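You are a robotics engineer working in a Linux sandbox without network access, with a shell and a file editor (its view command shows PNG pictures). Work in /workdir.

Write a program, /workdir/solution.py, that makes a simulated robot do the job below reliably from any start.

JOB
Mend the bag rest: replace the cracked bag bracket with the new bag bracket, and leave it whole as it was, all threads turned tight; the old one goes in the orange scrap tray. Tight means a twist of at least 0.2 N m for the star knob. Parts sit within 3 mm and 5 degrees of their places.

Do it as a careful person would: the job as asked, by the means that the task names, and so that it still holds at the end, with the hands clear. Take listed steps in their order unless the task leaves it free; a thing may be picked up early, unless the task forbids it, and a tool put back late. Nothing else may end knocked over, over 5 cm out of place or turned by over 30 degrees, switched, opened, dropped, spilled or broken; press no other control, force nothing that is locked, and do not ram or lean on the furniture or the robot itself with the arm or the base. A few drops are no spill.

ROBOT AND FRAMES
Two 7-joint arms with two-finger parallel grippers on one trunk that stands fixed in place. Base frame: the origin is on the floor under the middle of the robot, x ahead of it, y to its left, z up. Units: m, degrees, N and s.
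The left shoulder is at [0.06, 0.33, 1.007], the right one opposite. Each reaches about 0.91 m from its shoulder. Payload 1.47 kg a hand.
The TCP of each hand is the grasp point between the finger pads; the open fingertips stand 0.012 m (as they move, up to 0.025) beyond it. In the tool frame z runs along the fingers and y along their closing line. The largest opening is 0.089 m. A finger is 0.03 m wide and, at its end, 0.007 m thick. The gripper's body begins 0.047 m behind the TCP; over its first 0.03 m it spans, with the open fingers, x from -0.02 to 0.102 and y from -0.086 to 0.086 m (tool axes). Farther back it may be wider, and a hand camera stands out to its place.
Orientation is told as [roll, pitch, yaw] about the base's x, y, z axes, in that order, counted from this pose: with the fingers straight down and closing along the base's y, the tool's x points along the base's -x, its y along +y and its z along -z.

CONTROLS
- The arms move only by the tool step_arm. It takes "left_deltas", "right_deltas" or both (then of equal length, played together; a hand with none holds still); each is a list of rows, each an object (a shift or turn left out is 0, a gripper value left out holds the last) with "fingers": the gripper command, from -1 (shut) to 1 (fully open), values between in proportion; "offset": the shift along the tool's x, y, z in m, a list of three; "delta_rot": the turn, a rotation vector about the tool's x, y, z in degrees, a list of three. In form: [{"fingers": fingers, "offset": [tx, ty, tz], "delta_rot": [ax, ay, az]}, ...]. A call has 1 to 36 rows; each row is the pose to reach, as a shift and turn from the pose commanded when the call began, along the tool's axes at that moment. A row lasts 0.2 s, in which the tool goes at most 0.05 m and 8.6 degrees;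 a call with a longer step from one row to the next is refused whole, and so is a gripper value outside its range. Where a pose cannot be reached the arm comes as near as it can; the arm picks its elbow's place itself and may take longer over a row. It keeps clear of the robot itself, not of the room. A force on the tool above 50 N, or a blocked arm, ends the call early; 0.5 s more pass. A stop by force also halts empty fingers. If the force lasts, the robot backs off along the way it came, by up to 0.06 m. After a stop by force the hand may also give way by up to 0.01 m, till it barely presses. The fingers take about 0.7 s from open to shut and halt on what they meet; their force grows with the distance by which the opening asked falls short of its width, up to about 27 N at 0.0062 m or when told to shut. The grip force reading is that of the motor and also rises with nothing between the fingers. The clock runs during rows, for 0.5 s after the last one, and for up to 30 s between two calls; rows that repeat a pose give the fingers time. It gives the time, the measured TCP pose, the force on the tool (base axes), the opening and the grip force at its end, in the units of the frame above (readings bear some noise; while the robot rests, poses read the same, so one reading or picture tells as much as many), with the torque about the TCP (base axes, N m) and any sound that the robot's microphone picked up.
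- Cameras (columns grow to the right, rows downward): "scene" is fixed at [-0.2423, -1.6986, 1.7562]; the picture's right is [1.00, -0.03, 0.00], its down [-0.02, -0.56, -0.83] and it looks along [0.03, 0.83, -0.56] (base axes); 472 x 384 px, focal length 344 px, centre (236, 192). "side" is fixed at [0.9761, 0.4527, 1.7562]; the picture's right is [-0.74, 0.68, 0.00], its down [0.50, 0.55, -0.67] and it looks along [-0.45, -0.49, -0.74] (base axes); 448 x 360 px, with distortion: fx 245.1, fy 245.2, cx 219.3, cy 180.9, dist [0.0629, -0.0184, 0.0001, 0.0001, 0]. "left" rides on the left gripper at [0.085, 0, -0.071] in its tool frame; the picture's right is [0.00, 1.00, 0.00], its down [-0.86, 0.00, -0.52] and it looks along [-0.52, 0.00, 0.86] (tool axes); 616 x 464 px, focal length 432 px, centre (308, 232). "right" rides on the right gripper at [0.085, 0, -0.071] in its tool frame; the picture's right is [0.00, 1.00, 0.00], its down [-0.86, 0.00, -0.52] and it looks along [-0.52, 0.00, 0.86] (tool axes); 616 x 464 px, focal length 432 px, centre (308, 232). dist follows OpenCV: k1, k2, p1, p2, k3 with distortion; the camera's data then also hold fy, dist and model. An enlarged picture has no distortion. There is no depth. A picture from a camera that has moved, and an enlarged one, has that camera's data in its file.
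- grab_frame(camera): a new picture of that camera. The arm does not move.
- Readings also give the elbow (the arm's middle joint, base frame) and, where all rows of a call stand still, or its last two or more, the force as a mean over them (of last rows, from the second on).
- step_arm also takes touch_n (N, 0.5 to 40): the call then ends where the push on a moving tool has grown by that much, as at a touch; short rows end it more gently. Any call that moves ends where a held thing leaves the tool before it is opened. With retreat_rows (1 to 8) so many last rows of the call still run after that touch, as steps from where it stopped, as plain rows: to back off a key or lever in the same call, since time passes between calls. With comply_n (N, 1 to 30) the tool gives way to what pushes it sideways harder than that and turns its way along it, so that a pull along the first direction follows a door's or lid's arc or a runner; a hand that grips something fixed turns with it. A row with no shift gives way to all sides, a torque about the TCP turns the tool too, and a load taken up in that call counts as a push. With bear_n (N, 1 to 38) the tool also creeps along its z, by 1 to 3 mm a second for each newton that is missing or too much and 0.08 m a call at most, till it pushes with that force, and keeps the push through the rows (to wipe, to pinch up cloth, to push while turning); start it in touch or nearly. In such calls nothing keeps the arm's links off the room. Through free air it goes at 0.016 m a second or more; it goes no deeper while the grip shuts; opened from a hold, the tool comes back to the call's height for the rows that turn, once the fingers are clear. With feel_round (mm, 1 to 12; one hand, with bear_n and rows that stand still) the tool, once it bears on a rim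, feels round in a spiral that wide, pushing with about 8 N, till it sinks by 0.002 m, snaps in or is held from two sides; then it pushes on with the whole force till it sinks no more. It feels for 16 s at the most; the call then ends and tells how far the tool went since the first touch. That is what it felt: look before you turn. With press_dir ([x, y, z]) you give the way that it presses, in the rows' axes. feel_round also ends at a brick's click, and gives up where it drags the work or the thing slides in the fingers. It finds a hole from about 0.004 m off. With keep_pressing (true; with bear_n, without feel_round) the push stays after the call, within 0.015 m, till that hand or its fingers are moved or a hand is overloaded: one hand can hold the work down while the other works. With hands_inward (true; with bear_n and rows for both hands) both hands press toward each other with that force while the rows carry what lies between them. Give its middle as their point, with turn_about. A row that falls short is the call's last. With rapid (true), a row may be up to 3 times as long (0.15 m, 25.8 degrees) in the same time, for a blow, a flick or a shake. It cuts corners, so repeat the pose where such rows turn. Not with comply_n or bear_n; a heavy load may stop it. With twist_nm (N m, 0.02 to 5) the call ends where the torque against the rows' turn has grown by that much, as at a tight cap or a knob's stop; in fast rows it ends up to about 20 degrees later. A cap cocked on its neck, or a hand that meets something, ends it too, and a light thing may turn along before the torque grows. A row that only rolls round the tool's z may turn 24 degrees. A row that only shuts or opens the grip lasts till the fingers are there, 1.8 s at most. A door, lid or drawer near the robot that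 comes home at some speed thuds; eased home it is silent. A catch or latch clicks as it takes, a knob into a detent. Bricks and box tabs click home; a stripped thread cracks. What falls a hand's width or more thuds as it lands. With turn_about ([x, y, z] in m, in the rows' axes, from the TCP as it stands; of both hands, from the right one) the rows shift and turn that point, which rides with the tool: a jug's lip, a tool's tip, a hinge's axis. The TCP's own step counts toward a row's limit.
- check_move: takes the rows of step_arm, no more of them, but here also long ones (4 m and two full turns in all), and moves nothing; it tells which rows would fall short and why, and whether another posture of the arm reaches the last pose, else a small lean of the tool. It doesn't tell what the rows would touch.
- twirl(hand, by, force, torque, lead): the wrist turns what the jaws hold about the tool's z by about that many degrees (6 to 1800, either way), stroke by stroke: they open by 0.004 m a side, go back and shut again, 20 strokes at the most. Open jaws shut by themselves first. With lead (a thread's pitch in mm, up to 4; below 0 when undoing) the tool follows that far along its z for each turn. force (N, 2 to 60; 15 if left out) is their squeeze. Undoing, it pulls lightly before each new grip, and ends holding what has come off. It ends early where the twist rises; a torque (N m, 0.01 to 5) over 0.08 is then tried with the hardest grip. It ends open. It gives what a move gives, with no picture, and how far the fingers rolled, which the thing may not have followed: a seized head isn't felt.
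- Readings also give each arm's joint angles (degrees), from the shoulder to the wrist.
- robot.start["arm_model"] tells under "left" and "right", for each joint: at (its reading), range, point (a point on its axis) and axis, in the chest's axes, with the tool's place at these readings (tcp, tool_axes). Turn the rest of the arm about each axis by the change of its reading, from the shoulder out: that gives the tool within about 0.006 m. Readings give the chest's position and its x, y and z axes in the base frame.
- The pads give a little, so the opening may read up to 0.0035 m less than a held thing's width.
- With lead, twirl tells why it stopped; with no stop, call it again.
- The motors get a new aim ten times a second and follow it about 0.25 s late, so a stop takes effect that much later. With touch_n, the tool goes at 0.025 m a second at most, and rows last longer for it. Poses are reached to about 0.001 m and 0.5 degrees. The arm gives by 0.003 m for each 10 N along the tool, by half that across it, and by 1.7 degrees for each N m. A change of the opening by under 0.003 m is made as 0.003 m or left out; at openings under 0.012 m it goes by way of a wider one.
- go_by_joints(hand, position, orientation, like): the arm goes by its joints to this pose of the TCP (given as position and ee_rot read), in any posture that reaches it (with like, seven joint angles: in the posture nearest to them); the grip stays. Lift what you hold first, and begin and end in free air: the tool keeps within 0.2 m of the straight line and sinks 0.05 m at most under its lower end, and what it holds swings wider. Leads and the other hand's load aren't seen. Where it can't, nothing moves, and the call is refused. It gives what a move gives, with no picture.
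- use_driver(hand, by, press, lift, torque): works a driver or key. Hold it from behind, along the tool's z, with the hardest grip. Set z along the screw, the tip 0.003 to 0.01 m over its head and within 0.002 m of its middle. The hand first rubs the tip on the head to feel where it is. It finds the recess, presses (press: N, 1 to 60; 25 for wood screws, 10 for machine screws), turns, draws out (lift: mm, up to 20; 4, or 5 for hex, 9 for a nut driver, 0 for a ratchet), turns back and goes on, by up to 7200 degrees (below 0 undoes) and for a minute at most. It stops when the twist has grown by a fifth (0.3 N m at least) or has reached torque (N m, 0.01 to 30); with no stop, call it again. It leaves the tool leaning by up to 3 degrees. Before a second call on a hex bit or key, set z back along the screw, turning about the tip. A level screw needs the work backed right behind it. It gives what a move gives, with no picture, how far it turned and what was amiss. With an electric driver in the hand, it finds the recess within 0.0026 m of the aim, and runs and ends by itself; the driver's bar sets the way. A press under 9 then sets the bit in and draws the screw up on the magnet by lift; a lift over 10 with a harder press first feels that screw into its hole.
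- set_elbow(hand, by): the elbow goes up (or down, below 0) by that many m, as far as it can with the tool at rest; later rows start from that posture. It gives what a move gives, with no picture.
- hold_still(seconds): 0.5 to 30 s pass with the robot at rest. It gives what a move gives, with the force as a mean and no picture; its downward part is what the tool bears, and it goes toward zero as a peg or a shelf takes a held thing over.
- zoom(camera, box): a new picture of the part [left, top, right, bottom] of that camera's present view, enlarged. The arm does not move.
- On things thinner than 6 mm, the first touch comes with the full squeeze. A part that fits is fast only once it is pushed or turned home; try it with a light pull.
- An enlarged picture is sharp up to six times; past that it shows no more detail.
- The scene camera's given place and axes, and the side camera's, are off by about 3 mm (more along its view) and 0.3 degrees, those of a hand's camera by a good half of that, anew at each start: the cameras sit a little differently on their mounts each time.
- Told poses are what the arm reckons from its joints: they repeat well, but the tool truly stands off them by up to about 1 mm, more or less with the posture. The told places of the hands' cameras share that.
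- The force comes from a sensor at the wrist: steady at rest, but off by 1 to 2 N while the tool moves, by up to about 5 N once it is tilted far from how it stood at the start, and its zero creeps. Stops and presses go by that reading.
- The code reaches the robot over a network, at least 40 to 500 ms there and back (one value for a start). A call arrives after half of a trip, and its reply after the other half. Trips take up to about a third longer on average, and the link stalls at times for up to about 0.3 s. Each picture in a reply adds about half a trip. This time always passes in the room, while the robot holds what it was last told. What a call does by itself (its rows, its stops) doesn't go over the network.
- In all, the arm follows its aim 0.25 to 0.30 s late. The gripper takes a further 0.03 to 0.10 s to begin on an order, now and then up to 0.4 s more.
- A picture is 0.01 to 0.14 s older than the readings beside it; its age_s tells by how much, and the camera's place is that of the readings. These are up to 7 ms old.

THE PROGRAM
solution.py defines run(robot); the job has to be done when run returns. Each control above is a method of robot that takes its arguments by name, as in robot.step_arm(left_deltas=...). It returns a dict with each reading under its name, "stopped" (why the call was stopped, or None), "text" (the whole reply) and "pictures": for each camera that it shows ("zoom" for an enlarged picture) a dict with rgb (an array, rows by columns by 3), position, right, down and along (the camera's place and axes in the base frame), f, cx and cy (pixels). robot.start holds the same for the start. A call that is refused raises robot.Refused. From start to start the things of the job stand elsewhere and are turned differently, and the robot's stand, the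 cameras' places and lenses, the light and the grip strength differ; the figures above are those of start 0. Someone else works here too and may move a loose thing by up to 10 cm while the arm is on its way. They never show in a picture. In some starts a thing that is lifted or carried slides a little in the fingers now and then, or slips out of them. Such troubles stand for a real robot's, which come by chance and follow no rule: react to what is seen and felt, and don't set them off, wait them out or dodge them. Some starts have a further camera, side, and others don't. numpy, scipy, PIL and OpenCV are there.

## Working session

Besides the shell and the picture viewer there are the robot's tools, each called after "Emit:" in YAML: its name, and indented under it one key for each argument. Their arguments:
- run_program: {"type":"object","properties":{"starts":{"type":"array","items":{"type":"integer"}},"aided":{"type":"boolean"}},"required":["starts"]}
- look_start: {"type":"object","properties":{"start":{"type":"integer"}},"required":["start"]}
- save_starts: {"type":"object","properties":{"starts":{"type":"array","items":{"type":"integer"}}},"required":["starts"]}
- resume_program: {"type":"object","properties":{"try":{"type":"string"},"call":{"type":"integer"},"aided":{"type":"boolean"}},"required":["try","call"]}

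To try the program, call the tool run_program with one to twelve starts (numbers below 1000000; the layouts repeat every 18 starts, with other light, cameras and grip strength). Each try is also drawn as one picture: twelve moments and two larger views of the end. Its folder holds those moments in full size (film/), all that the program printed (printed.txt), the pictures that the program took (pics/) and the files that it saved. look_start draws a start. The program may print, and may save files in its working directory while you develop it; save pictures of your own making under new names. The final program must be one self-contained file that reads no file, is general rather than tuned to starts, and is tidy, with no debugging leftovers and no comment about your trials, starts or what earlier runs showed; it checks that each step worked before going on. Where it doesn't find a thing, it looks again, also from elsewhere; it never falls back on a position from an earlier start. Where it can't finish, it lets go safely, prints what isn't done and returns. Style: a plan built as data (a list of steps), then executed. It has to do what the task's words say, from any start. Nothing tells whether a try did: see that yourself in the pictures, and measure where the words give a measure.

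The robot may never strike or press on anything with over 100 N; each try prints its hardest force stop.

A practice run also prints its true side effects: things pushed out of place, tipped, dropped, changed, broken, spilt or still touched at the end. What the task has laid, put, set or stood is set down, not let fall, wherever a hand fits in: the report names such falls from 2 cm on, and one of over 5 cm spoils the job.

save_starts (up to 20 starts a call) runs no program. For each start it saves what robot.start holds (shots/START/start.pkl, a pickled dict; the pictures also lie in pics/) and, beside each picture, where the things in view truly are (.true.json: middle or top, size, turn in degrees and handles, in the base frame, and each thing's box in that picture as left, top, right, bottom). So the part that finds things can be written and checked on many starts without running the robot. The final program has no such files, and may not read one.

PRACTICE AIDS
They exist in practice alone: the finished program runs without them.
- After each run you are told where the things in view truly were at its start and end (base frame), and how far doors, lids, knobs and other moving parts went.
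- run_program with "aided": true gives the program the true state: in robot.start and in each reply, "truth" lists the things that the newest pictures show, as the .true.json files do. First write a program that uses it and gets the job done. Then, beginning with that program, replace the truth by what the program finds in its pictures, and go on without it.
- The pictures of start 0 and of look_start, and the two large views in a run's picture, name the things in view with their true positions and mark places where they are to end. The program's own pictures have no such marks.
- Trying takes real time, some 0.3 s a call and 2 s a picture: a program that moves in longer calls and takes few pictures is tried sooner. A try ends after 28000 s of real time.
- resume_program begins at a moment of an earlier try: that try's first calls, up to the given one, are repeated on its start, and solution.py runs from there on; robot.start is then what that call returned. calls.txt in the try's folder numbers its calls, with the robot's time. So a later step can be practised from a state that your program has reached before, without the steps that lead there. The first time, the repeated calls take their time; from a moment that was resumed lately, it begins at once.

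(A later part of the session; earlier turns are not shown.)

```bash
cd /workdir && cat src/c_vision.py src/d_hand.py
```

```text
# ---------------------------------------------------------------- seeing

class View:
    """One picture of a hand camera, with the places that the hand itself hides."""

    def __init__(self, picture, tool, width, camera_error):
        self.raw = np.asarray(picture["rgb"], np.uint8)
        self.focal, self.centre = picture["f"], np.array([picture["cx"], picture["cy"]])
        self.told = np.eye(4)
        self.told[:3] = np.column_stack([picture[k] for k in ("right", "down", "along", "position")])
        self.camera = self.told
        self.clear = np.ones(self.raw.shape[:2], np.uint8)
        self.clear[:3], self.clear[-3:], self.clear[:, :3], self.clear[:, -3:] = 0, 0, 0, 0
        for side in (-1, 1):
            finger = [(x, side * (width / 2 + y), fingertip(width) - back) for x in (-0.0155, 0.0155)
                      for y, back in ((-0.001, 0), (0.009, 0), (0.016, 0.017), (0.03, 0.05), (-0.001, 0.06))]
            self.hide(placed(tool, finger))
        self.correct(camera_error)

    def hide(self, points):
        self.clear &= 1 - self.silhouette(points)
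        self.cache = {}

    def hide_part(self, part, pose):
        for x in span(-part.length / 2, part.length / 2, 0.01):
            points = placed(pose, part.points[abs(part.points[:, 0] - x) < 0.012] * (1, 1.1, 1))
            points = points[(points - self.camera[:3, 3]) @ self.camera[:3, 2] > 0.01]
            if len(points):
                self.hide(points)

    def correct(self, camera_error):
        self.camera = nudged(self.told, camera_error)[0]

    def project(self, points):
        local = (points - self.camera[:3, 3]) @ self.camera[:3, :3]
        return self.centre + self.focal * local[..., :2] / np.maximum(local[..., 2:], 1e-3)

    def cast(self, pixels, height):
        """Where the rays through pixels meet a level plane."""
        slopes = (np.asarray(pixels, float) - self.centre) / self.focal
        rays = slopes @ self.camera[:3, :2].T + self.camera[:3, 2]
        return self.camera[:3, 3] + rays * (height - self.camera[2, 3]) / np.minimum(rays[..., 2:], -1e-3)

    def scale(self, point):
        """Pixels to the metre at a point."""
        return self.focal / max((point - self.camera[:3, 3]) @ self.camera[:3, 2], 0.02)

    def silhouette(self, points):
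        mask = np.zeros(self.raw.shape[:2], np.uint8)
        corners = np.clip(self.project(points), -5000, 5000).round().astype(np.int32)
        return cv2.fillConvexPoly(mask, cv2.convexHull(corners), 1)

    def under(self, mask, points):
        """The mask's values where points show in the picture; 0 outside it."""
        u, v = np.moveaxis(self.project(points).round().astype(int), -1, 0)
        inside = (u >= 0) & (u < mask.shape[1]) & (v >= 0) & (v < mask.shape[0])
        return mask[v * inside, u * inside] * inside

    def channel(self, name):
        """The picture as one number a pixel: brightness, or how yellow or orange it is."""
        if name not in self.cache:
            rgb = cv2.GaussianBlur(self.raw.astype(np.float32), (0, 0), 0.7)
            spread = (rgb.max(2) - rgb.min(2)) / (rgb.max(2) + 1)
            neutral = rgb[(spread < 0.35) & (rgb.max(2) > 50) & (rgb.max(2) < 240)]
            if len(neutral) > 1000:
                cast = np.median(neutral / neutral.mean(1, keepdims=True), 0)
                rgb = rgb / cast
            red, green, blue = np.moveaxis(rgb, 2, 0)
            hue = (green - blue) / np.maximum(red - blue, 1)
            vivid = np.clip(((red - blue) / (red + blue + 12) - 0.2) / 0.2, 0, 1)
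            self.cache.update(
                grey=np.log(rgb.mean(2) + 8), spread=(rgb.max(2) - rgb.min(2)) / (rgb.max(2) + 10),
                gold=np.log(np.maximum(red - blue, 0) + 8),
                yellow=vivid * np.clip((0.29 - abs(hue - 0.74)) / 0.08, 0, 1),
                orange=vivid * np.clip((0.22 - abs(hue - 0.33)) / 0.08, 0, 1))
        return self.cache[name]

    def steps(self, name, blur):
        """The channel's gradient, scaled to the height of a step, and where it can be trusted."""
        key = name, round(blur, 1)
        if key not in self.cache:
            smooth = cv2.GaussianBlur(self.channel(name), (0, 0), blur)
            dv, du = np.gradient(smooth * 2.5 * blur)
            trusted = cv2.distanceTransform(self.clear, cv2.DIST_L2, 3) > blur
            self.cache[key] = np.dstack([du, dv, trusted]).astype(np.float32)
        return self.cache[key]


def edge_sums(view, edges, poses, blur, samples):
    """For each pose: the weight of the edges that the picture bears out, that it could, and of all."""
    turns, places = poses[:, :3, :3], poses[:, :3, 3]
    ends = edges.ends.reshape(-1, 3) @ turns.transpose(0, 2, 1) + places[:, None]
    ends = view.project(ends).astype(np.float32).reshape(len(poses), -1, 2, 2)
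    run = ends[:, :, 1] - ends[:, :, 0]
    steps = view.steps(edges.channel, max(1.0, blur * view.scale(places.mean(0))))
    found = sum(cv2.remap(steps, ends[:, :, 0] + np.float32((k + 0.5) / samples) * run, None,
                          cv2.INTER_LINEAR) for k in range(samples)) / samples
    length = np.linalg.norm(run, axis=2) + 1e-6
    across = abs(found[..., 0] * run[..., 1] - found[..., 1] * run[..., 0]) / length
    along = abs(found[..., 0] * run[..., 0] + found[..., 1] * run[..., 1]) / length
    contrast = np.maximum(across - along, 0)
    eye = np.einsum("kji,kj->ki", turns, view.camera[:3, 3] - places)
    facing = eye @ edges.normals.reshape(-1, 3).T > (edges.normals * edges.ends[:, :1]).sum(2).ravel()
    faces = facing.reshape(len(poses), -1, 2).sum(2)
    weight = (faces == 1) * edges.outline + (faces == 2) * edges.inner
    seen = weight * found[..., 2] ** 2
    return np.array([seen * contrast / (contrast + 0.15), seen, weight]).sum(2)


def edge_match(views, edges, poses, blur, samples=5):
    """For each pose: how well the edges lie on those of the pictures, and the share in view."""
    found, seen, weight = sum(edge_sums(view, edges, poses, blur, samples) for view in views)
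    return found / (seen + 1e-6), seen / (weight + 1e-6)


def merit(match, share):
    """A match counts for more, the more of the part it rests on."""
    return 0.2 + (match - 0.2) * np.sqrt(share)


def fit_edges(views, edges, pose, spread):
    """Refine a pose within the given spread. Returns it with its match and its share in view."""
    random, spread = np.random.default_rng(0), np.array(spread, float)
    best, scatter = np.zeros(6), np.eye(6)
    for share in (1, 0.5, 0.25, 0.12, 0.06):
        for _ in range(4):
            units = random.multivariate_normal(best, scatter, 200)
            units[0] = best
            worth = merit(*edge_match(views, edges, nudged(pose, units * spread), 0.4 * share * spread[:3].max()))
            elite = units[np.argsort(0.002 * (units ** 2 @ (spread > 0)) - worth)[:25]]
            steps, best = elite - best, elite[:8].mean(0)
            scatter = 0.3 * scatter + steps.T @ steps / len(steps) + np.eye(6) * (0.04 * share) ** 2
    pose = nudged(pose, best * spread)
    match, share = edge_match(views, edges, pose, 0.0004)
    return pose[0], match[0], share[0]


def search_yaws(part):
    return np.arange(0, 180, 24 * part.width / part.length)


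def search_edges(views, part, poses, spread, count):
    """The best of many rough poses of a part, refined, best first."""
    worth = np.concatenate([merit(*edge_match(views, part.edges, poses[k:k + 2000], part.width / 12, 1))
                            for k in range(0, len(poses), 2000)] + [[]])
    fits, places = [], poses @ (0, 0, part.middle_height / 2, 1)
    while len(fits) < count and worth.max(initial=0) > 0:
        best = worth.argmax()
        alike = poses[:, :3, 2] @ poses[best, :3, 2] > 0.7
        worth[alike & (np.linalg.norm(places - places[best], axis=1) < 0.42 * part.width)] = 0
        fits.append(fit_edges(views, part.edges, poses[best], spread))
    return sorted(fits, key=lambda fit: -merit(*fit[1:]))


def shows_crack(view, pose):
    """Whether a bracket has a crack, a thin pale line across one end of its top; None if unsure."""
    lines = []
    for end in (-1, 1):
        points = placed(pose, grid(end * span(0.048, 0.066, 0.0004), span(-0.012, 0.012, 0.002), [0.016]))
        if view.under(view.clear, points).mean() > 0.9:
            grey = view.under(view.channel("grey"), points).reshape(-1, len(span(-0.012, 0.012, 0.002)))
            lines.append(np.median(ndimage.white_tophat(grey, (15, 1)).max(0)))
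    if lines and max(lines) > 0.6:
        return True
    return False if len(lines) == 2 and max(lines) < 0.12 else None


def yellow_blobs(view):
    """The outlines of the yellow patches."""
    mask = cv2.morphologyEx((view.channel("yellow") > 0.5).astype(np.uint8), cv2.MORPH_OPEN, np.ones((3, 3)))
    mask = cv2.morphologyEx(mask, cv2.MORPH_CLOSE, np.ones((5, 5)))
    outlines = cv2.findContours(mask, cv2.RETR_EXTERNAL, cv2.CHAIN_APPROX_NONE)[0]
    return [outline[:, 0] for outline in outlines if cv2.contourArea(outline) > 120]


def fit_outline(view, outline, place):
    """Fit an upright knob near a place to a patch's outline. Returns its pose and the misfit in metres."""
    directions = ring(1, 0, 36)[:, :2].T
    reach = (outline @ directions).max(0) + 0.3

    def misfit(units, rib):
        pose = frame(place + (0.01 * units[0], 0.01 * units[1], 0), rib + 10 * units[2])
        model = (view.project(placed(pose, KNOB.hull)) @ directions).max(0)
        return np.append((model - reach) / (0.0004 * view.scale(place)), units * (1, 1, 0.01))

    fits = [least_squares(misfit, np.zeros(3), args=(rib,), loss="soft_l1", max_nfev=15)
            for rib in np.arange(3) * 120 / KNOB.ribs]
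    best = min(fits, key=lambda fit: fit.cost)
    return frame(place + best.x * (0.01, 0.01, 0)), 0.0004 * np.sqrt(np.mean(best.fun[:-3] ** 2))


def upright_knobs(view, height):
    """The poses of the knobs that stand with their feet at a height."""
    knobs = []
    for outline in yellow_blobs(view):
        place = view.cast((outline.min(0) + outline.max(0)) / 2, height + 0.011) - (0, 0, 0.011)
        pose, misfit = fit_outline(view, outline, place)
        if misfit < 0.0012:
            pose, match, _ = fit_edges([view], KNOB.hole, pose, (0.0008, 0.0008, 0, 0, 0, 0))
            if match > 0.4:
                knobs.append(pose)
    return knobs


def sight_rest(view):
    """The rest's frame on the bench, from the nearest pair of knobs a stud pitch apart."""
    eye, found = view.camera[:3, 3], []
    for pair in itertools.combinations(yellow_blobs(view), 2):
        rays = view.cast([(o.min(0) + o.max(0)) / 2 for o in pair], eye[2] - 1) - eye
        middles = eye + rays * STUD_PITCH / np.linalg.norm(rays[0] - rays[1])
        sizes = [np.sqrt(cv2.contourArea(cv2.convexHull(o))) / view.scale(m) for o, m in zip(pair, middles)]
        if all(0.022 < size < 0.032 for size in sizes):
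            dx, dy, _ = middles[1] - middles[0]
            foot = middles.mean(0) - (0, 0, KNOB_SEAT + 0.011)
            found.append(frame(foot, np.degrees(np.arctan2(dy, dx)) % 180))
    return max(found, key=lambda pose: pose[2, 3], default=None)


def bare_bench(view, rest):
    """Which pixels show the bare bench top: smooth, grey, and reaching to before the rest."""
    grey, steps = view.channel("grey"), view.steps("grey", 1.5)
    smooth = (np.hypot(steps[..., 0], steps[..., 1]) < 0.07) & (view.channel("spread") < 0.14)
    smooth &= view.clear > 0
    level = np.percentile(grey[smooth], 70) if smooth.any() else np.inf
    labels, _ = ndimage.label(ndimage.binary_opening(smooth & (grey > level - 0.75), iterations=2))
    bench = np.zeros_like(smooth)
    for label in np.flatnonzero(np.bincount(labels.ravel())[1:] > 600) + 1:
        patch = labels == label
        nearest = view.cast(np.argwhere(patch)[::20, ::-1], rest[2, 3])[:, 0].min()
        if nearest < rest[0, 3] + 0.08 and np.percentile(grey[patch], 80) > level - 0.3:
            bench |= patch
    return ndimage.binary_closing(bench, iterations=2)




def may_show(view, part, rest):
    """Which pixels could belong to a part."""
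    if part in (KNOB, TRAY):
        return view.channel("yellow" if part is KNOB else "orange") > 0.5
    return ndimage.binary_dilation(~bare_bench(view, rest), iterations=3) & (view.clear > 0)
# ---------------------------------------------------------------- one arm

class Hand:
    """One arm with its gripper and camera. Poses are those of the TCP in the base frame."""

    def __init__(self, robot, side):
        self.robot, self.side = robot, side
        self.sign = 1 if side == "left" else -1
        self.shoulder = np.array(SHOULDER) * (1, self.sign, 1)
        self.camera_error = np.zeros(6)
        self.rest = None                    # the rest's frame, as this arm has measured it
        self.load, self.held = None, None   # the thing in the fingers and its pose in the tool frame
        self.read(robot.start)
        self.aim = self.pose                # the pose last commanded, from which rows count

    def read(self, reply):
        roll, pitch, yaw = reply[f"{self.side}_ee_rot"]
        self.pose = frame(reply[f"{self.side}_position"], yaw, pitch, roll) @ FINGERS_DOWN
        self.force = np.array(reply[f"{self.side}_ft_force"])
        self.twist = reply[f"{self.side}_torque"][2]
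        self.width = reply[f"{self.side}_gripper_width"]
        self.joints = reply[f"{self.side}_joint angles"]
        return reply.get("stopped")

    def view(self, picture):
        return View(picture, self.pose, self.width, self.camera_error)

    def look(self):
        return self.view(self.robot.grab_frame(camera=self.side)["pictures"][self.side])

    def look_past_load(self):
        view = self.look()
        if self.load is not None:
            view.hide_part(self.load.part, self.pose @ self.held)
        return view

    # Reach

    def bearing(self, position):
        return np.degrees(np.arctan2(position[1] - self.shoulder[1], position[0] - self.shoulder[0]))

    def upright(self, position, roll):
        """The pose with the fingers straight down and the wrist at a point of its range."""
        return frame(position, self.bearing(position) + self.sign * roll) @ FINGERS_DOWN

    def roll_at(self, pose):
        return wrapped(self.sign * (heading(pose @ FINGERS_DOWN) - self.bearing(pose[:3, 3])) - 170) + 170

    def slack(self, pose):
        """How much farther the arm could stretch at a pose."""
        out, axis = pose[:3, 3] - self.shoulder, pose[:3, 2]
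        along = out @ axis
        return ARM_LENGTH - np.hypot(along - WRIST_BACK, np.sqrt(out @ out - along ** 2) - WRIST_ASIDE)

    def within_reach(self, pose, slack=0.004):
        """The pose, drawn level toward the shoulder as far as is needed."""
        for _ in range(3):
            inward = (self.shoulder - pose[:3, 3]) * (1, 1, 0)
            pose = frame(inward / np.linalg.norm(inward) * max(0, slack - self.slack(pose))) @ pose
        return pose

    def way(self, start, goal, step):
        """Poses on the straight way to a goal, with the wrist staying inside its range."""
        def coordinates(pose):
            roll, pitch, _ = angles(pose)
            return np.array([*pose[:3, 3], self.bearing(pose[:3, 3]) + self.sign * self.roll_at(pose), pitch, roll])

        first, last = coordinates(start), coordinates(goal)
        count = max(1, int(np.ceil(max(apart(start, goal) / step, np.linalg.norm((last - first)[3:]) / 7.2))))
        return [frame(c[:3], *c[3:]) @ FINGERS_DOWN for c in np.linspace(first, last, count + 1)[1:]]

    # Moves

    def play(self, rows, **options):
        """Play rows of (offset, turn, opening). Returns why they ended early, if they did."""
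        deltas = []
        for offset, turn, width in rows:
            deltas.append({"offset": [float(v) for v in offset], "delta_rot": [float(v) for v in turn]})
            if width is not None:
                deltas[-1]["fingers"] = float(np.clip(2 * width / FULL_OPEN - 1, -1, 1))
        stopped = self.read(self.robot.step_arm(**{f"{self.side}_deltas": deltas}, **options))
        self.aim = nudged(self.aim, [*rows[-1][0], *rows[-1][1]])[0]
        if stopped or "bear_n" in options or apart(self.aim, self.pose) > 0.004:
            self.aim = self.pose
        elif np.linalg.norm(self.force[:2]) < 1.5:
            self.aim = nudged(self.aim, 0.25 * change(self.aim, self.pose))[0]
        if self.load is not None and stopped:
            self.read(self.robot.hold_still(seconds=0.5))
        if self.load is not None and not self.grips(self.load.part, self.held):
            thing, self.load = self.load, None
            thing.pose, thing.fitted, thing.lost = self.pose @ self.held, False, True
            raise Mishap(f"the {thing.name} left the fingers")
        return stopped

    def follow(self, poses, width=None, **options):
        """Go through poses. With a touch asked for, returns whether one ended the way."""
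        while poses:
            rows = []
            for pose in poses[:36]:
                rows.append((*np.split(change(self.aim, pose), 2), None if self.load else width))
                if np.linalg.norm(rows[-1][1]) > 165:
                    break
            stopped = self.play(rows, **options)
            if stopped and options:
                return True
            if stopped or apart(self.pose, poses[len(rows) - 1]) > 0.008:
                raise Mishap(f"the {self.side} hand did not arrive ({stopped or 'out of reach'})")
            poses = poses[len(rows):]
        return False

    def move(self, goal, step=0.025, width=None):
        self.follow(self.way(self.aim, goal, step), width)

    def raise_elbow(self):
        """Keep the elbow on top and the shoulder facing forward, far from its joints' ends."""
        if self.joints[1] < 10 or abs(self.joints[2]) > 40:
            self.read(self.robot.set_elbow(hand=self.side, by=0.3))
            self.aim = self.pose
        if abs(self.joints[2]) > 90 and self.pose[2, 3] > self.shoulder[2]:
            self.read(self.robot.go_by_joints(
                hand=self.side, position=self.pose[:3, 3].tolist(), orientation=angles(self.pose).tolist(),
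                like=[*ELBOW_UP, float(self.roll_at(self.pose) - 180)]))
            self.aim = self.pose

    def settle(self, goal):
        """Go to a pose near by and take out what is left of the error."""
        for _ in range(3):
            if apart(self.pose, goal) > 0.0006 or self.pose[:3, 0] @ goal[:3, 0] < 0.9999:
                self.move(goal, 0.012)

    def feel(self, goal, step=0.002, force=3):
        """Go slowly to a pose. Returns whether a touch ended the way."""
        return self.follow(self.way(self.aim, goal, step), touch_n=force)

    def open_to(self, width):
        self.load = None
        self.play([(STILL, STILL, width)])

    def grips(self, part, held=FINGERS_DOWN):
        return -0.004 < self.width - gripped_width(part, held) < 0.003

    def roll(self, angle, rise=0.0, width=None, start=None, **options):
        """Set the fingers, go to a start point, then turn the upright tool anticlockwise."""
        shift = np.zeros(3) if start is None else placed(inverse(self.aim), start)
        rows = [] if width is None else [(STILL, STILL, width)]
        rows += [] if start is None else [(shift, STILL, None)]
        rows += [(shift - (0, 0, rise * share), (0, 0, -angle * share), None)
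                 for share in span(0, 1, 23.9 / max(abs(angle), 1))[1:]]
        return self.play(rows, **options)

    def feel_for_holes(self, radius):
        """Bear straight down on the load and feel round till it sinks."""
        down = self.pose[:3, :3].T @ (0, 0, -1)
        self.play([(STILL, STILL, None)] * 2, bear_n=6, feel_round=radius, press_dir=[float(v) for v in down])

    def tool_for(self, pose):
        """The tool's pose that brings the load to a pose."""
        return pose @ inverse(self.held)

    def load_height(self):
        return (self.pose @ self.held)[2, 3]
```

```bash
cd /workdir && cat src/e_bench.py && sed -n 1,330p src/f_job.py
```

```text
# ---------------------------------------------------------------- the bench

@dataclass(eq=False)
class Thing:
    name: str
    part: object
    seat: np.ndarray = None     # its place in the rest's frame
    pose: np.ndarray = None     # where it was last known to be
    fitted: bool = False        # it is on the studs
    askew: bool = False         # it lies neither on the studs nor upright on the bench
    cracked: bool = False
    undone: float = 0.0         # how far a knob on its stud stands above its seat
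    lost: bool = False          # it has to be looked for


class Bench:
    """A map of how high things stand on the bench round the rest."""

    CELL, UNSEEN = 0.005, 0.16

    def __init__(self, rest, things, views):
        self.rest, self.things, self.top = rest, things, rest[2, 3]
        self.corner = rest[:2, 3] - (0.4, 0.65)
        self.cells = self.corner + self.CELL * np.moveaxis(np.indices((150, 260)) + 0.5, 0, -1)
        studs = [ring(0.003, STUD_TOP, 4) + (x, 0, 0) for x in (-STUD_PITCH / 2, STUD_PITCH / 2)]
        self.fixed = [placed(rest, points) for points in (REST_FOOT.points, REST_BAR.points, *studs)]
        known = self.fixed + [placed(thing.pose, thing.part.points) for thing in things]
        levels = np.arange(0, self.UNSEEN, 0.01)
        empty = np.zeros((*self.cells.shape[:2], len(levels) + 1), bool)
        empty[..., -1], fronts = True, []
        for view in views:
            bare = bare_bench(view, rest)
            if bare.any():
                fronts.append(np.percentile(view.cast(np.argwhere(bare)[::10, ::-1], self.top)[:, 0], 0.2))
            explained = np.max([view.silhouette(points) for points in known], 0)
            passed = bare | (cv2.dilate(explained, np.ones((15, 15))) & view.clear).astype(bool)
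            for k, level in enumerate(levels):
                points = np.dstack([self.cells, np.full(self.cells.shape[:2], self.top + level)])
                empty[..., k] |= view.under(passed, points) > 0
        if not fronts:
            raise Mishap("no bare bench is to be seen")
        self.front = min(fronts)
        self.ground = ndimage.grey_opening(0.01 * empty.argmax(2), 2)
        self.ground[self.cells[..., 0] < self.front + 0.015] = 0

    def index(self, points):
        index = np.clip((points[..., :2] - self.corner) // self.CELL, 0, np.subtract(self.ground.shape, 1))
        return tuple(np.moveaxis(index.astype(int), -1, 0))

    def heights(self, *without, grow=0.0, clutter=True, studs=True):
        """The height of what stands on each cell, with all things grown sideways a little."""
        heights = self.ground * clutter
        things = [placed(t.pose, t.part.points) for t in self.things if t not in without]
        for points in things + self.fixed[:None if studs else 2]:
            np.maximum.at(heights, self.index(points), points[:, 2] - self.top)
        return ndimage.maximum_filter(heights, 2 * round(grow / self.CELL) + 1)

    def clearance(self, heights, points):
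        return (points[:, 2] - self.top - heights[self.index(points)]).min()

    def lift(self, thing, pose):
        """How far a thing has to rise from a pose to be clear of what is round it."""
        heights = self.heights(thing, grow=0.005, clutter=False)
        return max(0.015, 0.006 - self.clearance(heights, placed(pose, thing.part.points)))

    def resting_poses(self, part, places, heights):
        """How a part would lie with its middle over some places, with any side up and turned any way."""
        poses = []
        for roll, yaw in itertools.product((0, 90) if part is PLATE else (0, 90, 180, 270), search_yaws(part)):
            side = frame(roll=roll) @ frame((0, 0, -part.middle_height / 2))
            slopes = np.array([frame(yaw=yaw, pitch=sign * pitch)
                               for pitch in (0, 5, 10, 15, 21, 28, 38) for sign in (1, -1)])[1:]
            points = placed(side, part.edges.ends[::2, 0]) * (1, 0.5, 1) @ slopes[:, :3, :3].transpose(0, 2, 1)
            lifts = (heights[self.index(places[:, None, None] + points)] - points[..., 2]).max(2)
            lying = slopes[lifts.argmin(1)]
            lying[:, :3, 3] = places + np.outer(lifts.min(1), (0, 0, 1))
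            poses.append(lying @ side)
        return np.concatenate(poses)

    def free_spots(self, thing, hand):
        """Poses for a thing on the bare bench that a hand reaches well, the best first."""
        part = thing.part
        free = (self.heights(thing) < 0.002) & (self.cells[..., 0] > self.front + 0.015)
        room = ndimage.distance_transform_edt(free) * self.CELL - part.width / 2
        places, ranked, spots = self.cells[::2, ::2].reshape(-1, 2), [], []
        for yaw in range(0, 180, 30) if part.length > part.width else (0,):
            middle_line = np.outer(np.linspace(-0.5, 0.5, 9) * (part.length - part.width), frame(yaw=yaw)[:2, 0])
            gaps = room[self.index(places[:, None] + middle_line)].min(1)
            costs = (np.linalg.norm(places - self.rest[:2, 3], axis=1) + 10 * np.maximum(0, 0.038 - gaps)
                     + np.maximum(0, self.front + 0.09 - places[:, 0]))
            ranked += [(costs[k], tuple(places[k]), yaw) for k in np.flatnonzero(gaps > 0.02)]
        for _, place, yaw in sorted(ranked):
            if len(spots) < 20 and all(np.hypot(*np.subtract(place, p)) > 0.035 for p, y in spots if y == yaw):
                if hand.slack(frame((*place, self.top + 0.1)) @ FINGERS_DOWN) > 0.025:
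                    spots.append((place, yaw))
        return [frame((*place, self.top), yaw) for place, yaw in spots]


# ---------------------------------------------------------------- the job

class Job:
    """What is known of the bench, and the actions that the plan is made of."""

    def __init__(self, robot):
        self.robot = robot
        self.hands = [Hand(robot, "left"), Hand(robot, "right")]
        self.middle = np.mean([hand.pose[1, 3] for hand in self.hands])
        self.things = {thing.name: thing for thing in (
            Thing("first knob", KNOB, frame((-STUD_PITCH / 2, 0, KNOB_SEAT)), fitted=True),
            Thing("second knob", KNOB, frame((STUD_PITCH / 2, 0, KNOB_SEAT)), fitted=True),
            Thing("clamp plate", PLATE, frame((0, 0, PLATE_SEAT)), fitted=True),
            Thing("cracked bracket", BRACKET, frame((0, 0, BRACKET_SEAT)), fitted=True, cracked=True),
            Thing("new bracket", BRACKET, frame((0, 0, BRACKET_SEAT))),
            Thing("scrap tray", TRAY))}
        self.tray = self.things["scrap tray"]
        self.knobs = [thing for thing in self.things.values() if thing.part is KNOB]
        self.rest = self.bench = self.fitter = None
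        self.views = [(hand, hand.view(robot.start["pictures"][hand.side])) for hand in self.hands]

    # Going about

    def travel(self, hand, goal, width=None):
        """Go to a pose low over the bench, but clear of all that stands on it."""
        for other in self.hands:
            if other is not hand and self.bench is not None:
                self.withdraw(other)
        self.cross(hand, goal, width)

    def cross(self, hand, goal, width=None):
        hand.raise_elbow()
        way = [hand.aim] + [hand.within_reach(pose) for pose in hand.way(hand.aim, goal, 0.025)]
        if self.bench is not None:
            points = np.concatenate([hand_points(hand.width), hand_points(width or hand.width)])
            if hand.load is not None:
                points = np.concatenate([points, placed(hand.held, hand.load.part.points)])
            heights = self.bench.heights(hand.load, grow=0.015)
            lifts = [max(0, 0.014 - self.bench.clearance(heights, placed(pose, points))) for pose in way]
            lifts = ndimage.maximum_filter1d(lifts, 3)
            way = [hand.within_reach(raised(pose, lift)) for pose, lift in zip(way, lifts)]
        corners = [hand.aim, way[0], *way, way[-1], goal]
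        hand.follow([pose for pair in zip(corners, corners[1:]) for pose in hand.way(*pair, 0.035)], width)

    def withdraw(self, hand):
        home = hand.upright(np.multiply(HOME, (1, hand.sign, 1)), 30)
        if apart(hand.pose, home) > 0.02:
            self.cross(hand, home)

    def release(self, hand):
        """Let go and draw back far enough to see what was held."""
        hand.open_to(hand.width + 0.011)
        clear, back = (hand.within_reach(hand.aim @ frame((0, 0, -way)), 0) for way in (0.022, 0.075))
        hand.follow(hand.way(hand.aim, clear, 0.012) + hand.way(clear, back, 0.025))

    # Finding things

    def free_eyes(self):
        """The hands that may go looking: only the one with a load, if there is one."""
        return [hand for hand in self.hands if hand.load is not None] or self.hands

    def lookouts(self):
        """Views of the whole bench from one place after another, each with its hand."""
        for (x, y, z), hand in itertools.product(LOOKOUTS, self.free_eyes()):
            over = frame((x, self.middle + hand.sign * y, z)) @ FINGERS_DOWN
            if not 0 < hand.roll_at(over) < ROLL_RANGE[1]:
                over = hand.upright(over[:3, 3], 5)
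            self.travel(hand, hand.within_reach(over, 0.02), FULL_OPEN)
            yield hand, hand.look_past_load()

    def look_round(self, pose):
        """Views of a place from four sides."""
        hand = min(self.free_eyes(), key=lambda hand: np.linalg.norm(hand.shoulder - pose[:3, 3]))
        for roll in (30, 130, 230, 330):
            over = hand.upright((*pose[:2, 3], self.bench.top + 0.22), roll) @ frame((0.04, 0, 0))
            self.travel(hand, hand.within_reach(over, 0.015), FULL_OPEN)
            yield hand.look_past_load()

    def sight(self, thing, view):
        """The pose of a thing that stands upright on the bench, if this view shows it."""
        part, top = thing.part, self.rest[2, 3]
        others = [t for t in self.things.values() if t is not thing and t.pose is not None and not t.lost]
        if part is KNOB:
            poses = [pose for pose in upright_knobs(view, top) if apart(pose, thing.pose) < 0.35
                     and all(apart(pose, other.pose) > 0.015 for other in others)]
            return min(poses, key=lambda pose: apart(pose, thing.pose), default=None)

        def is_it(pose, match, share):
            mixed_up = part is BRACKET and shows_crack(view, pose) == (not thing.cracked)
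            return match > 0.5 and share > 0.5 and not mixed_up

        if thing.pose is not None:
            guess = frame((*thing.pose[:2, 3], top), heading(thing.pose))
            fit = fit_edges([view], part.edges, guess, (0.004, 0.004, 0, 0, 0, 3))
            if fit[1] > 0.52 and is_it(*fit):
                return fit[0]
        step = part.width / 6
        places = self.rest[:3, 3] + grid(np.arange(-0.2, 0.25, step), np.arange(-0.55, 0.55, step), [0])
        places = places[view.under(may_show(view, part, self.rest), places + (0, 0, part.middle_height)) > 0]
        for pose, other in [(self.rest, REST_FOOT)] + [(t.pose, t.part) for t in others] * (part is not TRAY):
            places = places[~covers(other, pose, places)]
        if thing.pose is not None:
            places = places[np.linalg.norm(places[:, :2] - thing.pose[:2, 3], axis=1) < 0.22]
        poses = np.repeat([frame(yaw=yaw) for yaw in search_yaws(part)], len(places), 0)
        poses[:, :3, 3] = np.tile(places, (len(search_yaws(part)), 1))
        fits = search_edges([view], part, poses, (step, 0.7 * step, 0, 0, 0, 3), 6)
        return next((pose for k, (pose, *quality) in enumerate(fits) if is_it(pose, *quality)
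                     and not any(covers(part, better, pose[:3, 3]) for better, *_ in fits[:k])), None)

    def sight_fallen(self, thing, views):
        """The pose of a thing that may lie any way near its last place, if these views show it."""
        part, bench, step = thing.part, self.bench, thing.part.width / 6
        heights = bench.heights(thing, clutter=False, studs=False)
        places = grid(*[np.arange(-0.14, 0.14, step)] * 2, [0])
        places = places[np.linalg.norm(places, axis=1) < 0.14] + (*thing.pose[:2, 3], bench.top)
        middles = places + np.outer(heights[bench.index(places)] + part.middle_height, (0, 0, 1))
        places = places[sum(view.under(may_show(view, part, self.rest), middles) * 1 for view in views) > 1]
        poses = bench.resting_poses(part, places, heights)
        perched = bench.resting_poses(part, places, bench.heights(thing, grow=0.005, clutter=False))
        poses = np.concatenate([poses, perched[perched[:, 2, 3] > np.maximum(poses[:, 2, 3], bench.top + 0.04) + 0.004]])
        for pose, match, share in search_edges(views, part, poses, (step, step, step, 12, 4, 3), 10):
            if match > 0.4 and share > 0.2 and bench.clearance(heights, middle(part, pose)[None]) > -0.002:
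                return pose
        return None

    def sightings(self, thing, view):
        """One try after another to see a thing, first near its last place, then from afar."""
        if view is not None:
            yield self.sight(thing, view)
        if thing is not self.tray:
            yield self.sight_fallen(thing, list(self.look_round(thing.pose)))
        for _, view in self.lookouts():
            yield self.sight(thing, view)

    def find(self, thing, view=None):
        """Bring up to date where a thing is, and whether it stands on the bench or on the studs."""
        thing.lost = True
        pose = next((pose for pose in self.sightings(thing, view) if pose is not None), None)
        if pose is None:
            raise Mishap(f"the {thing.name} is not to be seen")
        pose = min((pose @ frame(yaw=turn) for turn in thing.part.turns), key=lambda p: -p[:3, 0] @ thing.pose[:3, 0])
        level = frame((*pose[:2, 3], self.bench.top), heading(pose))
        thing.fitted = thing.seat is not None and self.is_seated(thing, pose)
        if thing.fitted:
            pose = self.rest @ thing.seat
        elif tilt(pose) < 6 and apart(pose, level) < 0.005 and (
                thing is self.tray or not covers(TRAY, self.tray.pose, pose[:3, 3])):
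            pose = level
        thing.pose, thing.askew, thing.lost = pose, not thing.fitted and pose is not level, False

    def is_seated(self, thing, pose):
        off = inverse(self.rest @ thing.seat) @ pose
        if thing.part is KNOB:
            return np.hypot(*off[:2, 3]) < 0.004 and abs(off[2, 3]) < THREAD_LENGTH + 0.003 and tilt(off) < 15
        return apart(off, np.eye(4)) < 0.004 and tilt(off) < 4 and abs(wrapped(heading(off), 180)) < 4

    def known(self, name):
        """The thing of that name, looked for first if it was lost."""
        if self.things[name].lost:
            self.find(self.things[name])
        return self.things[name]

    def survey(self):
        """Find the rest, the tray and the new bracket, and map the bench."""
        loose = [thing for thing in self.things.values() if not thing.fitted]
        tried = 0
        for hand, view in self.lookouts():
            self.views.append((hand, view))
            if self.rest is None:
                self.set_rest(sight_rest(view))
            if self.rest is not None:
                for (_, view), thing in itertools.product(self.views[2 + tried:], loose):
                    if thing.pose is None:
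                        thing.pose = self.sight(thing, view)
                tried = len(self.views) - 2
                if tried > 1 and all(thing.pose is not None for thing in loose):
                    return self.map_bench()
        raise Mishap("the rest, the tray or the new bracket is not to be seen")

    def set_rest(self, rest):
        self.rest = rest
        for thing in self.things.values():
            if thing.fitted and rest is not None:
                thing.pose = rest @ thing.seat

    def map_bench(self):
        self.bench = Bench(self.rest, list(self.things.values()), [view for _, view in self.views])

    # Measuring the rest

    def measure_rest(self):
        """Each hand that can work at the rest learns where the studs are and how its camera sits."""
        def slack(hand):
            return min(hand.slack(knob.pose @ grip_pose(KNOB)) for knob in self.knobs)

        other, self.fitter = sorted(self.hands, key=slack)
        sightings = self.sight_knobs(self.fitter)
        self.calibrate(self.fitter, sightings, 0.005)
        self.rest = self.fitter.rest = raised(self.fitter.rest, self.knob_excess(self.knobs[0]))
        self.calibrate(self.fitter, sightings, 0.0003)
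        self.set_rest(self.fitter.rest)
        if slack(other) > -0.055:
            self.calibrate(other, self.sight_knobs(other), 0.0007)
        for thing in self.things.values():
            if not thing.fitted:
                self.refine_survey(thing)
        self.map_bench()

    def refine_survey(self, thing):
        fits, guess = [], frame((*thing.pose[:2, 3], self.rest[2, 3]), heading(thing.pose))
        for hand, view in self.views[2:]:
            view.correct(hand.camera_error)
            fits.append(fit_edges([view], thing.part.edges, guess, (0.004, 0.004, 0, 0, 0, 2)))
        thing.pose = max(fits, key=lambda fit: merit(*fit[1:]))[0]

    def sight_knobs(self, hand):
        """The pixels of the knobs' holes, seen with the wrist rolled to four sides."""
        over = hand.within_reach(hand.upright(placed(self.rest, (0, 0, 0.148)), 45), 0.015)
        self.travel(hand, over, FULL_OPEN)
        sightings = []
        for turn in range(4):
            if turn:
                hand.roll(90 * hand.sign)
            view = hand.look()
            for pose, knob in itertools.product(upright_knobs(view, self.rest[2, 3] + KNOB_SEAT), self.knobs):
                if apart(pose, self.rest @ knob.seat) < 0.015:
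                    sightings.append((view, knob, view.project(placed(pose, (0, 0, KNOB.height)))))
        if len(sightings) < 5:
            raise Mishap(f"the {hand.side} camera does not show the knobs")
        return sightings

    def calibrate(self, hand, sightings, height_doubt):
        spread = np.array([0.02, 0.02, height_doubt, 5] + [0.002] * 3 + [0.2] * 3)

        def unpack(units):
            values = units * spread
            return self.rest @ frame(values[:3], values[3]), values[4:]

        def misfit(units):
            (rest, error), misses = unpack(units), []
            for view, knob, pixel in sightings:
                view.correct(error)
                misses.append(view.project(placed(rest @ knob.seat, (0, 0, KNOB.height))) - pixel)
            return np.append(np.ravel(misses) / 0.7, units)

        fit = least_squares(misfit, np.zeros(10), loss="soft_l1")
        if np.median(abs(fit.fun[:-10])) > 3:
            raise Mishap(f"the {hand.side} camera's views of the knobs disagree")
        hand.rest, hand.camera_error = unpack(fit.x)

    def knob_excess(self, knob):
        """By how much a knob's top stands above its place when seated, felt with the shut fingers."""
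        hand = self.fitter
        top = placed(hand.rest @ knob.seat, (0, 0, KNOB.height + fingertip(0)))
        on_top = hand.upright(top, np.clip(hand.roll_at(hand.pose), *ROLL_RANGE))
        self.travel(hand, raised(on_top, 0.014), 0.0)
        if not hand.feel(raised(on_top, -0.010), 0.0015):
            raise Mishap(f"the {knob.name} is not to be felt")
        excess = hand.pose[2, 3] - top[2]
        hand.move(raised(on_top, 0.014))
        return excess

    # Choosing grips

    def strain(self, hand, tool, rise, heights, width):
        """The cost of working at a tool pose: infinite out of reach, high close to other things."""
        slack = min(hand.slack(tool), hand.slack(raised(tool, rise)))
        if slack < 0.003 or not ROLL_RANGE[0] - 5 < hand.roll_at(tool) < ROLL_RANGE[1] + 3:
            return np.inf
        overlap = -self.bench.clearance(heights, placed(tool, hand_points(width)))
        return 100 * max(0, 0.025 - slack) + 300 * max(0, overlap)

    def goals(self, thing, place, hand):
        """The poses in which a hand may leave a thing at a place, and how far above it comes in."""
        if place == "studs":
            return [hand.rest @ thing.seat], STUD_TOP + 0.008 - thing.seat[2, 3]
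        if place == "tray":
            return [self.tray.pose @ frame((x, 0, TRAY_FLOOR)) for x in (0, -0.006, 0.006)], TRAY.height + 0.012
        return self.bench.free_spots(thing, hand if thing.part is BRACKET else self.fitter), 0.02

    def best_goal(self, hand, thing, held, place, goals, rise, heights, roll):
        """Of the goals and the part's like turns, the pose that a grip reaches best, with its cost."""
        best, stance = (np.inf, None), slant(thing.part, held, 0 if place == "tray" else MAX_LEAN)
        width = gripped_width(thing.part, held) + 2 * FINGER_ROOM
        for (rank, goal), turn in itertools.product(enumerate(goals), thing.part.turns):
            if 0.1 * rank < best[0]:
                pose = goal @ frame(yaw=turn) @ stance
                tool = pose @ inverse(held)
                cost = self.strain(hand, tool, rise, heights, width) + 0.1 * rank + abs(hand.roll_at(tool) - roll) / 400
                cost += 0.5 * (place == "studs" and thing.part is PLATE and turn != 0)
                best = min(best, (cost, pose), key=lambda option: option[0])
        return best

    def pose_for(self, hand, thing):
        return hand.rest @ thing.seat if thing.fitted else thing.pose

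    def choose_grip(self, thing, place):
        """The hand and grip that serve both to take a thing and to leave it at a place, if any do."""
        part, best = thing.part, (np.inf, None)
        heights, lift = self.bench.heights(thing, grow=0.005), self.bench.lift(thing, thing.pose)
        goal_heights = self.bench.heights(thing, self.tray, grow=0.005) if place == "tray" else heights
        grips = askew_grips(part, thing.pose) if thing.askew else level_grips(part, place == "bench" and not thing.fitted)
        grips = sorted(grips, key=lambda option: option[0])
        for hand in self.hands:
            if hand.rest is None and (thing.fitted or place == "studs"):
                continue
            goals, rise = self.goals(thing, place, hand)
            for cost, grip in grips:
                cost += 0.3 * (hand is not self.fitter)
                tool, held = self.pose_for(hand, thing) @ grip, inverse(grip)
                if cost < best[0]:
                    cost += abs(hand.roll_at(tool) - 180) / 400 + self.strain(
                        hand, tool, lift, heights, gripped_width(part, held) + 2 * FINGER_ROOM)
                if cost < best[0]:
                    cost += self.best_goal(hand, thing, held, place, goals, rise, goal_heights, hand.roll_at(tool))[0]
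                    best = min(best, (cost, (hand, grip)), key=lambda option: option[0])
        return best[1]

    # Taking and leaving

    def holder(self, thing):
        return next((hand for hand in self.hands if hand.load is thing), None)

    def pick_up(self, thing, place):
        """Take a thing with a grip that will serve at a place. Returns the hand that has it."""
        if self.holder(thing):
            return self.holder(thing)
        for _ in range(2 * TRIES):
            choice = None if thing.askew and place == "studs" else self.choose_grip(thing, place)
            if choice is None and place != "bench" and not thing.fitted:
```

```bash
cd /workdir && sed -n 330,660p src/f_job.py
```

```text
            if choice is None and place != "bench" and not thing.fitted:
                self.set_down(self.pick_up(thing, "bench"))
                continue
            if choice is None:
                raise Mishap(f"the {thing.name} is out of reach")
            hand, grip = choice
            pose, opening = self.pose_for(hand, thing), gripped_width(thing.part, inverse(grip)) + 2 * FINGER_ROOM
            hover = hand.within_reach(pose @ grip @ frame((0, 0, -0.05 - 0.18 * thing.part.length)), 0.008)
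            self.travel(hand, hover, opening)
            if not thing.fitted and not thing.askew:
                self.find(thing, hand.look())
            step = change(pose, self.pose_for(hand, thing))
            if np.linalg.norm(step[:3]) < 0.008 and np.linalg.norm(step[3:]) < (30 if thing.part is KNOB else 5):
                if apart(hand.pose, hover) < 0.01:
                    self.close_on(hand, thing, grip)
                    self.lift_off(hand)
                    return hand
        raise Mishap(f"the {thing.name} does not stay in one place")

    def close_on(self, hand, thing, grip):
        """Bring the open fingers down round a thing and shut them on it."""
        pose, thing.lost = self.pose_for(hand, thing), True
        tool = pose @ grip
        before = hand.within_reach(tool @ frame((0, 0, -thing.part.height - 0.002)))
        hand.move(before)
        hand.settle(before)
        if hand.feel(tool, 0.004, 4):
            raise Mishap(f"the fingers met something on their way round the {thing.name}")
        hand.settle(tool)
        force = hand.force
        hand.play([(STILL, STILL, 0.0)])
        if not hand.grips(thing.part, inverse(grip)):
            raise Mishap(f"the fingers shut to {hand.width:.3f} m, not on the {thing.name}")
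        push = (hand.force - force) * (1, 1, 0)
        if np.linalg.norm(push) > 4:
            hand.move(frame(push * SIDE_GIVE) @ hand.pose)
        hand.load, hand.held, thing.lost = thing, inverse(hand.pose) @ pose, False
        hand.held[1, 3] = inverse(grip)[1, 3]

    def lift_off(self, hand):
        """Draw the load straight up, clear of the studs or whatever else is round it."""
        thing = hand.load
        height = hand.load_height() + self.bench.lift(thing, hand.pose @ hand.held)
        for _ in range(4):
            before = hand.force
            goal = raised(hand.pose, height - hand.load_height())
            if not hand.feel(goal, 0.005, 12) or apart(hand.pose, goal) < 0.003:
                thing.fitted = False
                return
            hand.move(frame((hand.force - before) * (1, 1, 0) * SIDE_GIVE - (0, 0, 0.002)) @ hand.pose)
        raise Mishap(f"the {thing.name} sticks")

    def check_grip(self, hand):
        """See how the load sits in the fingers now. Returns whether that could be told."""
        part, views, pose = hand.load.part, [hand.look()], hand.pose @ hand.held
        if part is KNOB:
            seen, match, _ = fit_edges(views, KNOB.hole, pose, (0.0025, 0.0025, 0, 0, 0, 0))
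            good = match > 0.5 and apart(seen, pose) < 0.003
        else:
            fits = [fit_edges(views, part.edges, pose, np.multiply((0.003, 0.0006, 0.002, 0, 2, 0.4), wide))
                    for wide in (1, (3, 1, 3, 1, 3, 1))]
            seen, match, _ = fits[int(merit(*fits[1][1:]) > merit(*fits[0][1:]) + 0.02)]
            good = match > 0.5
        if good:
            hand.held = inverse(hand.pose) @ seen
        return good

    def carry(self, hand, place):
        """Bring the load over a place. Returns the pose in which it is to be left."""
        thing = hand.load
        goals, rise = self.goals(thing, place, hand)
        heights = self.bench.heights(thing, self.tray if place == "tray" else None, grow=0.005)
        _, goal = self.best_goal(hand, thing, hand.held, place, goals, rise, heights, hand.roll_at(hand.pose))
        if goal is None:
            raise Mishap(f"this grip does not bring the {thing.name} to the {place}")
        self.travel(hand, hand.tool_for(raised(goal, rise)))
        return goal

    def lower(self, hand, goal):
        """Lower the load till it is borne. Returns how far above the goal it stands then."""
        if not hand.feel(hand.tool_for(raised(goal, -0.012))):
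            hand.move(hand.tool_for(raised(goal, 0.02)))
            raise Mishap(f"nothing bears the {hand.load.name}")
        if hand.load_height() - goal[2, 3] > 0.003 and hand.load.part is not KNOB:
            self.check_grip(hand)
        return hand.load_height() - goal[2, 3]

    def leave(self, hand, goal):
        """Let go of the load and see that it stays as it was put."""
        thing = hand.load
        thing.pose, thing.askew = goal, False
        self.release(hand)
        seen, match, _ = fit_edges([hand.look()], thing.part.edges, goal, (0.003, 0.003, 0, 0, 0, 2))
        if match < 0.42 or tilt(goal) > 1 or thing.fitted and apart(seen, goal) > 0.004:
            self.find(thing)
        elif not thing.fitted:
            thing.pose = seen

    def set_down(self, hand):
        """Stand the load on a free spot of the bench."""
        thing = hand.load
        goal = self.carry(hand, "bench")
        if thing.part is not KNOB and self.check_grip(hand):
            hand.move(hand.tool_for(raised(goal, 0.015)))
        if self.lower(hand, goal) > 0.012:
            self.bench.ground[self.bench.index(placed(goal, thing.part.points))] = 0.05
            hand.move(hand.tool_for(raised(goal, 0.04)))
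            raise Mishap(f"something is in the way of the {thing.name}")
        self.leave(hand, goal)

    def slip_on(self, hand):
        """Slide the load down the studs as far as it goes without being turned."""
        thing = hand.load
        goal = self.carry(hand, "studs")
        over = raised(goal, STUD_TOP + 0.003 - thing.seat[2, 3])
        for radius in (3, 4.5, 6):
            if not self.check_grip(hand):
                break
            hand.settle(hand.tool_for(over))
            gap = self.lower(hand, raised(goal, thing.undone))
            if gap > 0.003:
                hand.feel_for_holes(radius)
                gap = hand.load_height() - goal[2, 3] - thing.undone
            if abs(gap) < 0.003:
                thing.fitted, thing.pose = True, goal
                return
            hand.feel(raised(hand.pose, over[2, 3] + 0.004 - hand.load_height()), 0.004, 15)
        raise Mishap(f"the {thing.name} does not go onto the studs in this grip")

    # Threads

    def knob_grip(self, knob):
        """Where the TCP grips a knob on its stud."""
        return placed(raised(self.fitter.rest @ knob.seat, knob.undone), grip_pose(KNOB)[:3, 3])

    def come_to_knob(self, knob, direction):
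        """Put the open fingers round a knob on its stud, wound back for a stroke."""
        hand = self.fitter
        tool = hand.upright(self.knob_grip(knob), ROLL_RANGE[0 if direction * hand.sign > 0 else 1])
        self.travel(hand, hand.within_reach(raised(tool, 0.025)), KNOB.width + 2 * FINGER_ROOM)
        hand.move(raised(tool, KNOB.height))
        if hand.feel(tool, 0.004, 4):
            knob.lost = True
            raise Mishap(f"the fingers met something on their way round the {knob.name}")
        hand.settle(tool)

    def stroke(self, knob, direction, **options):
        """Shut on the knob and turn it anticlockwise (1) or clockwise (-1). Returns whether that ended early."""
        hand, angle = self.fitter, direction * np.ptp(ROLL_RANGE)
        before = hand.roll_at(hand.pose)
        stopped = hand.roll(angle, THREAD_LEAD * angle / 360, 0.0, **options)
        if not hand.grips(KNOB):
            knob.lost = True
            raise Mishap(f"the fingers are not on the {knob.name}")
        turns = direction * abs(hand.roll_at(hand.pose) - before) / 360
        knob.undone = np.clip(knob.undone + THREAD_LEAD * turns, 0, THREAD_LENGTH)
        return stopped

    def wind_back(self, knob, direction):
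        """Open, come back onto the stud's axis, and roll to where a stroke begins."""
        hand = self.fitter
        angle = hand.sign * (ROLL_RANGE[0 if direction * hand.sign > 0 else 1] - hand.roll_at(hand.pose))
        if hand.roll(angle, 0, KNOB.width + 0.010, self.knob_grip(knob)):
            raise Mishap("the hand was stopped while winding back")

    @staticmethod
    def comes_free(hand):
        """Whether the knob in the fingers follows a light pull."""
        start, before = hand.pose, hand.force
        hand.feel(raised(start, 0.005), 0.0015, 5)
        free = hand.pose[2, 3] - start[2, 3] > 0.0035 and before[2] - hand.force[2] < 3.5
        if not free:
            hand.move(start)
        return free

    def unscrew(self, knob):
        hand = self.fitter
        self.come_to_knob(knob, 1)
        for _ in range(STROKES):
            self.stroke(knob, 1)
            if knob.undone > THREAD_LENGTH - 0.8 * THREAD_LEAD and self.comes_free(hand):
                hand.load, hand.held = knob, inverse(grip_pose(KNOB))
                return self.lift_off(hand)
            self.wind_back(knob, 1)
        raise Mishap(f"the {knob.name} does not come off")

    def screw_down(self, knob):
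        """Run a knob down its thread and tighten it."""
        hand = self.fitter
        self.come_to_knob(knob, -1)
        for _ in range(STROKES):
            stopped = self.stroke(knob, -1, twist_nm=0.12)
            self.wind_back(knob, -1)
            if stopped:
                break
        twist = self.tighten(hand)
        self.release(hand)
        if twist < TIGHT + 0.03:
            raise Mishap(f"the {knob.name} takes a twist of only {twist:.2f} N m")

    @staticmethod
    def tighten(hand):
        """Turn in small steps till the wrist feels the twist aimed at. Returns the most it felt."""
        zero, twists = hand.twist, [0.0]
        hand.play([(STILL, STILL, 0.0)])
        while len(twists) < 32 and np.mean(twists[-2:]) < TIGHT_AIM:
            hand.roll(-2.5)
            twists.append(hand.twist - zero)
        return np.convolve(twists, (0.5, 0.5), "valid").max()

    # The plan's steps

    def take_off(self, name):
        """Take a part off the rest and stand it on the bench."""
        thing = self.known(name)
        if thing.fitted and thing.part is KNOB:
            self.unscrew(thing)
        for _ in range(TRIES):
            if not (thing.fitted or thing.askew or self.holder(thing)):
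                return
            self.set_down(self.pick_up(thing, "bench"))
        raise Mishap(f"the {thing.name} does not stand on the bench")

    def lies_in_tray(self, thing):
        points = placed(thing.pose, thing.part.points)
        return (covers(TRAY, self.tray.pose, points).all() and abs(thing.pose[2, 0]) < 0.1
                and points[:, 2].min() < self.bench.top + TRAY_FLOOR + 0.006)

    def scrap(self, name):
        """Lay a part in the tray."""
        thing = self.known(name)
        if self.lies_in_tray(thing) and not self.holder(thing):
            return
        hand = self.pick_up(thing, "tray")
        for _ in range(3):
            goal = self.carry(hand, "tray")
            self.check_grip(hand)
            seen, match, share = fit_edges(
                [hand.look_past_load()], TRAY.edges, self.tray.pose, (0.001, 0.003, 0, 0, 0, 1.5))
            if match > 0.45 and share > 0.1 and apart(seen, self.tray.pose) < 0.005:
                goal, self.tray.pose = seen @ inverse(self.tray.pose) @ goal, seen
                break
            self.find(self.tray)
        else:
            raise Mishap("the tray does not stay in one place")
        hand.move(hand.tool_for(raised(goal, TRAY.height + 0.004)))
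        if self.lower(hand, goal) > 0.008:
            hand.move(hand.tool_for(raised(goal, TRAY.height + 0.015)))
            raise Mishap(f"the {thing.name} stops short of the tray's floor")
        self.leave(hand, goal)
        if not self.lies_in_tray(thing):
            raise Mishap(f"the {thing.name} does not lie in the tray")

    def fit(self, name):
        """Put the bracket or the plate over the studs."""
        thing = self.known(name)
        if not thing.fitted:
            hand = self.pick_up(thing, "studs")
            self.slip_on(hand)
            self.leave(hand, thing.pose)
        if not thing.fitted:
            raise Mishap(f"the {thing.name} is not on its seat")

    def screw_on(self, name):
        """Put a knob on its stud, turn it tight and feel that it is seated."""
        knob = self.known(name)
        if not knob.fitted:
            hand = self.pick_up(knob, "studs")
            knob.undone = THREAD_LENGTH
            self.slip_on(hand)
            self.release(hand)
        self.screw_down(knob)
        excess = self.knob_excess(knob)
        if abs(excess) > 0.002:
            raise Mishap(f"the {knob.name} is tight {excess:.4f} m above its seat")

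    def recover(self):
        """Put down safely whatever is held, and draw the hands up."""
        for hand in self.hands:
            hand.read(self.robot.hold_still(seconds=0.5))
            if hand.load is not None and not hand.load.fitted:
                self.set_down(hand)
            elif self.bench is not None and hand.pose[2, 3] < self.bench.top + 0.13:
                hand.open_to(max(hand.width + 0.010, 0.036))
                hand.feel(hand.within_reach(raised(hand.pose, 0.04)), 0.005, 10)

    def clear_hands(self):
        for hand in self.hands:
            self.withdraw(hand)


PLAN = [
    ("find the rest, the tray and the new bracket", Job.survey),
    ("measure the rest", Job.measure_rest),
    ("unscrew the first knob", Job.take_off, "first knob"),
    ("unscrew the second knob", Job.take_off, "second knob"),
    ("lift off the clamp plate", Job.take_off, "clamp plate"),
    ("lay the cracked bracket in the scrap tray", Job.scrap, "cracked bracket"),
    ("fit the new bracket", Job.fit, "new bracket"),
    ("put the clamp plate back", Job.fit, "clamp plate"),
    ("screw the first knob tight", Job.screw_on, "first knob"),
    ("screw the second knob tight", Job.screw_on, "second knob"),
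]


def attempt(robot, what, action, *arguments):
    """Whether an action ran through; if not, says why."""
    try:
        action(*arguments)
        return True
    except (Mishap, robot.Refused) as mishap:
        print(f"Trouble ({what}): {mishap}")
        return False


def run(robot):
    job = Job(robot)
    for number, (what, action, *arguments) in enumerate(PLAN):
        for _ in range(TRIES):
            if attempt(robot, what, action, job, *arguments):
                break
            any(attempt(robot, "let go safely", job.recover) for _ in range(TRIES))
        else:
            print("Not done:", "; ".join(step[0] for step in PLAN[number:]))
            break
    else:
        print("Done: the new bracket is fitted, both knobs are tight and the cracked bracket is in the tray.")
    any(attempt(robot, "clear the hands", job.clear_hands) for _ in range(TRIES))
```

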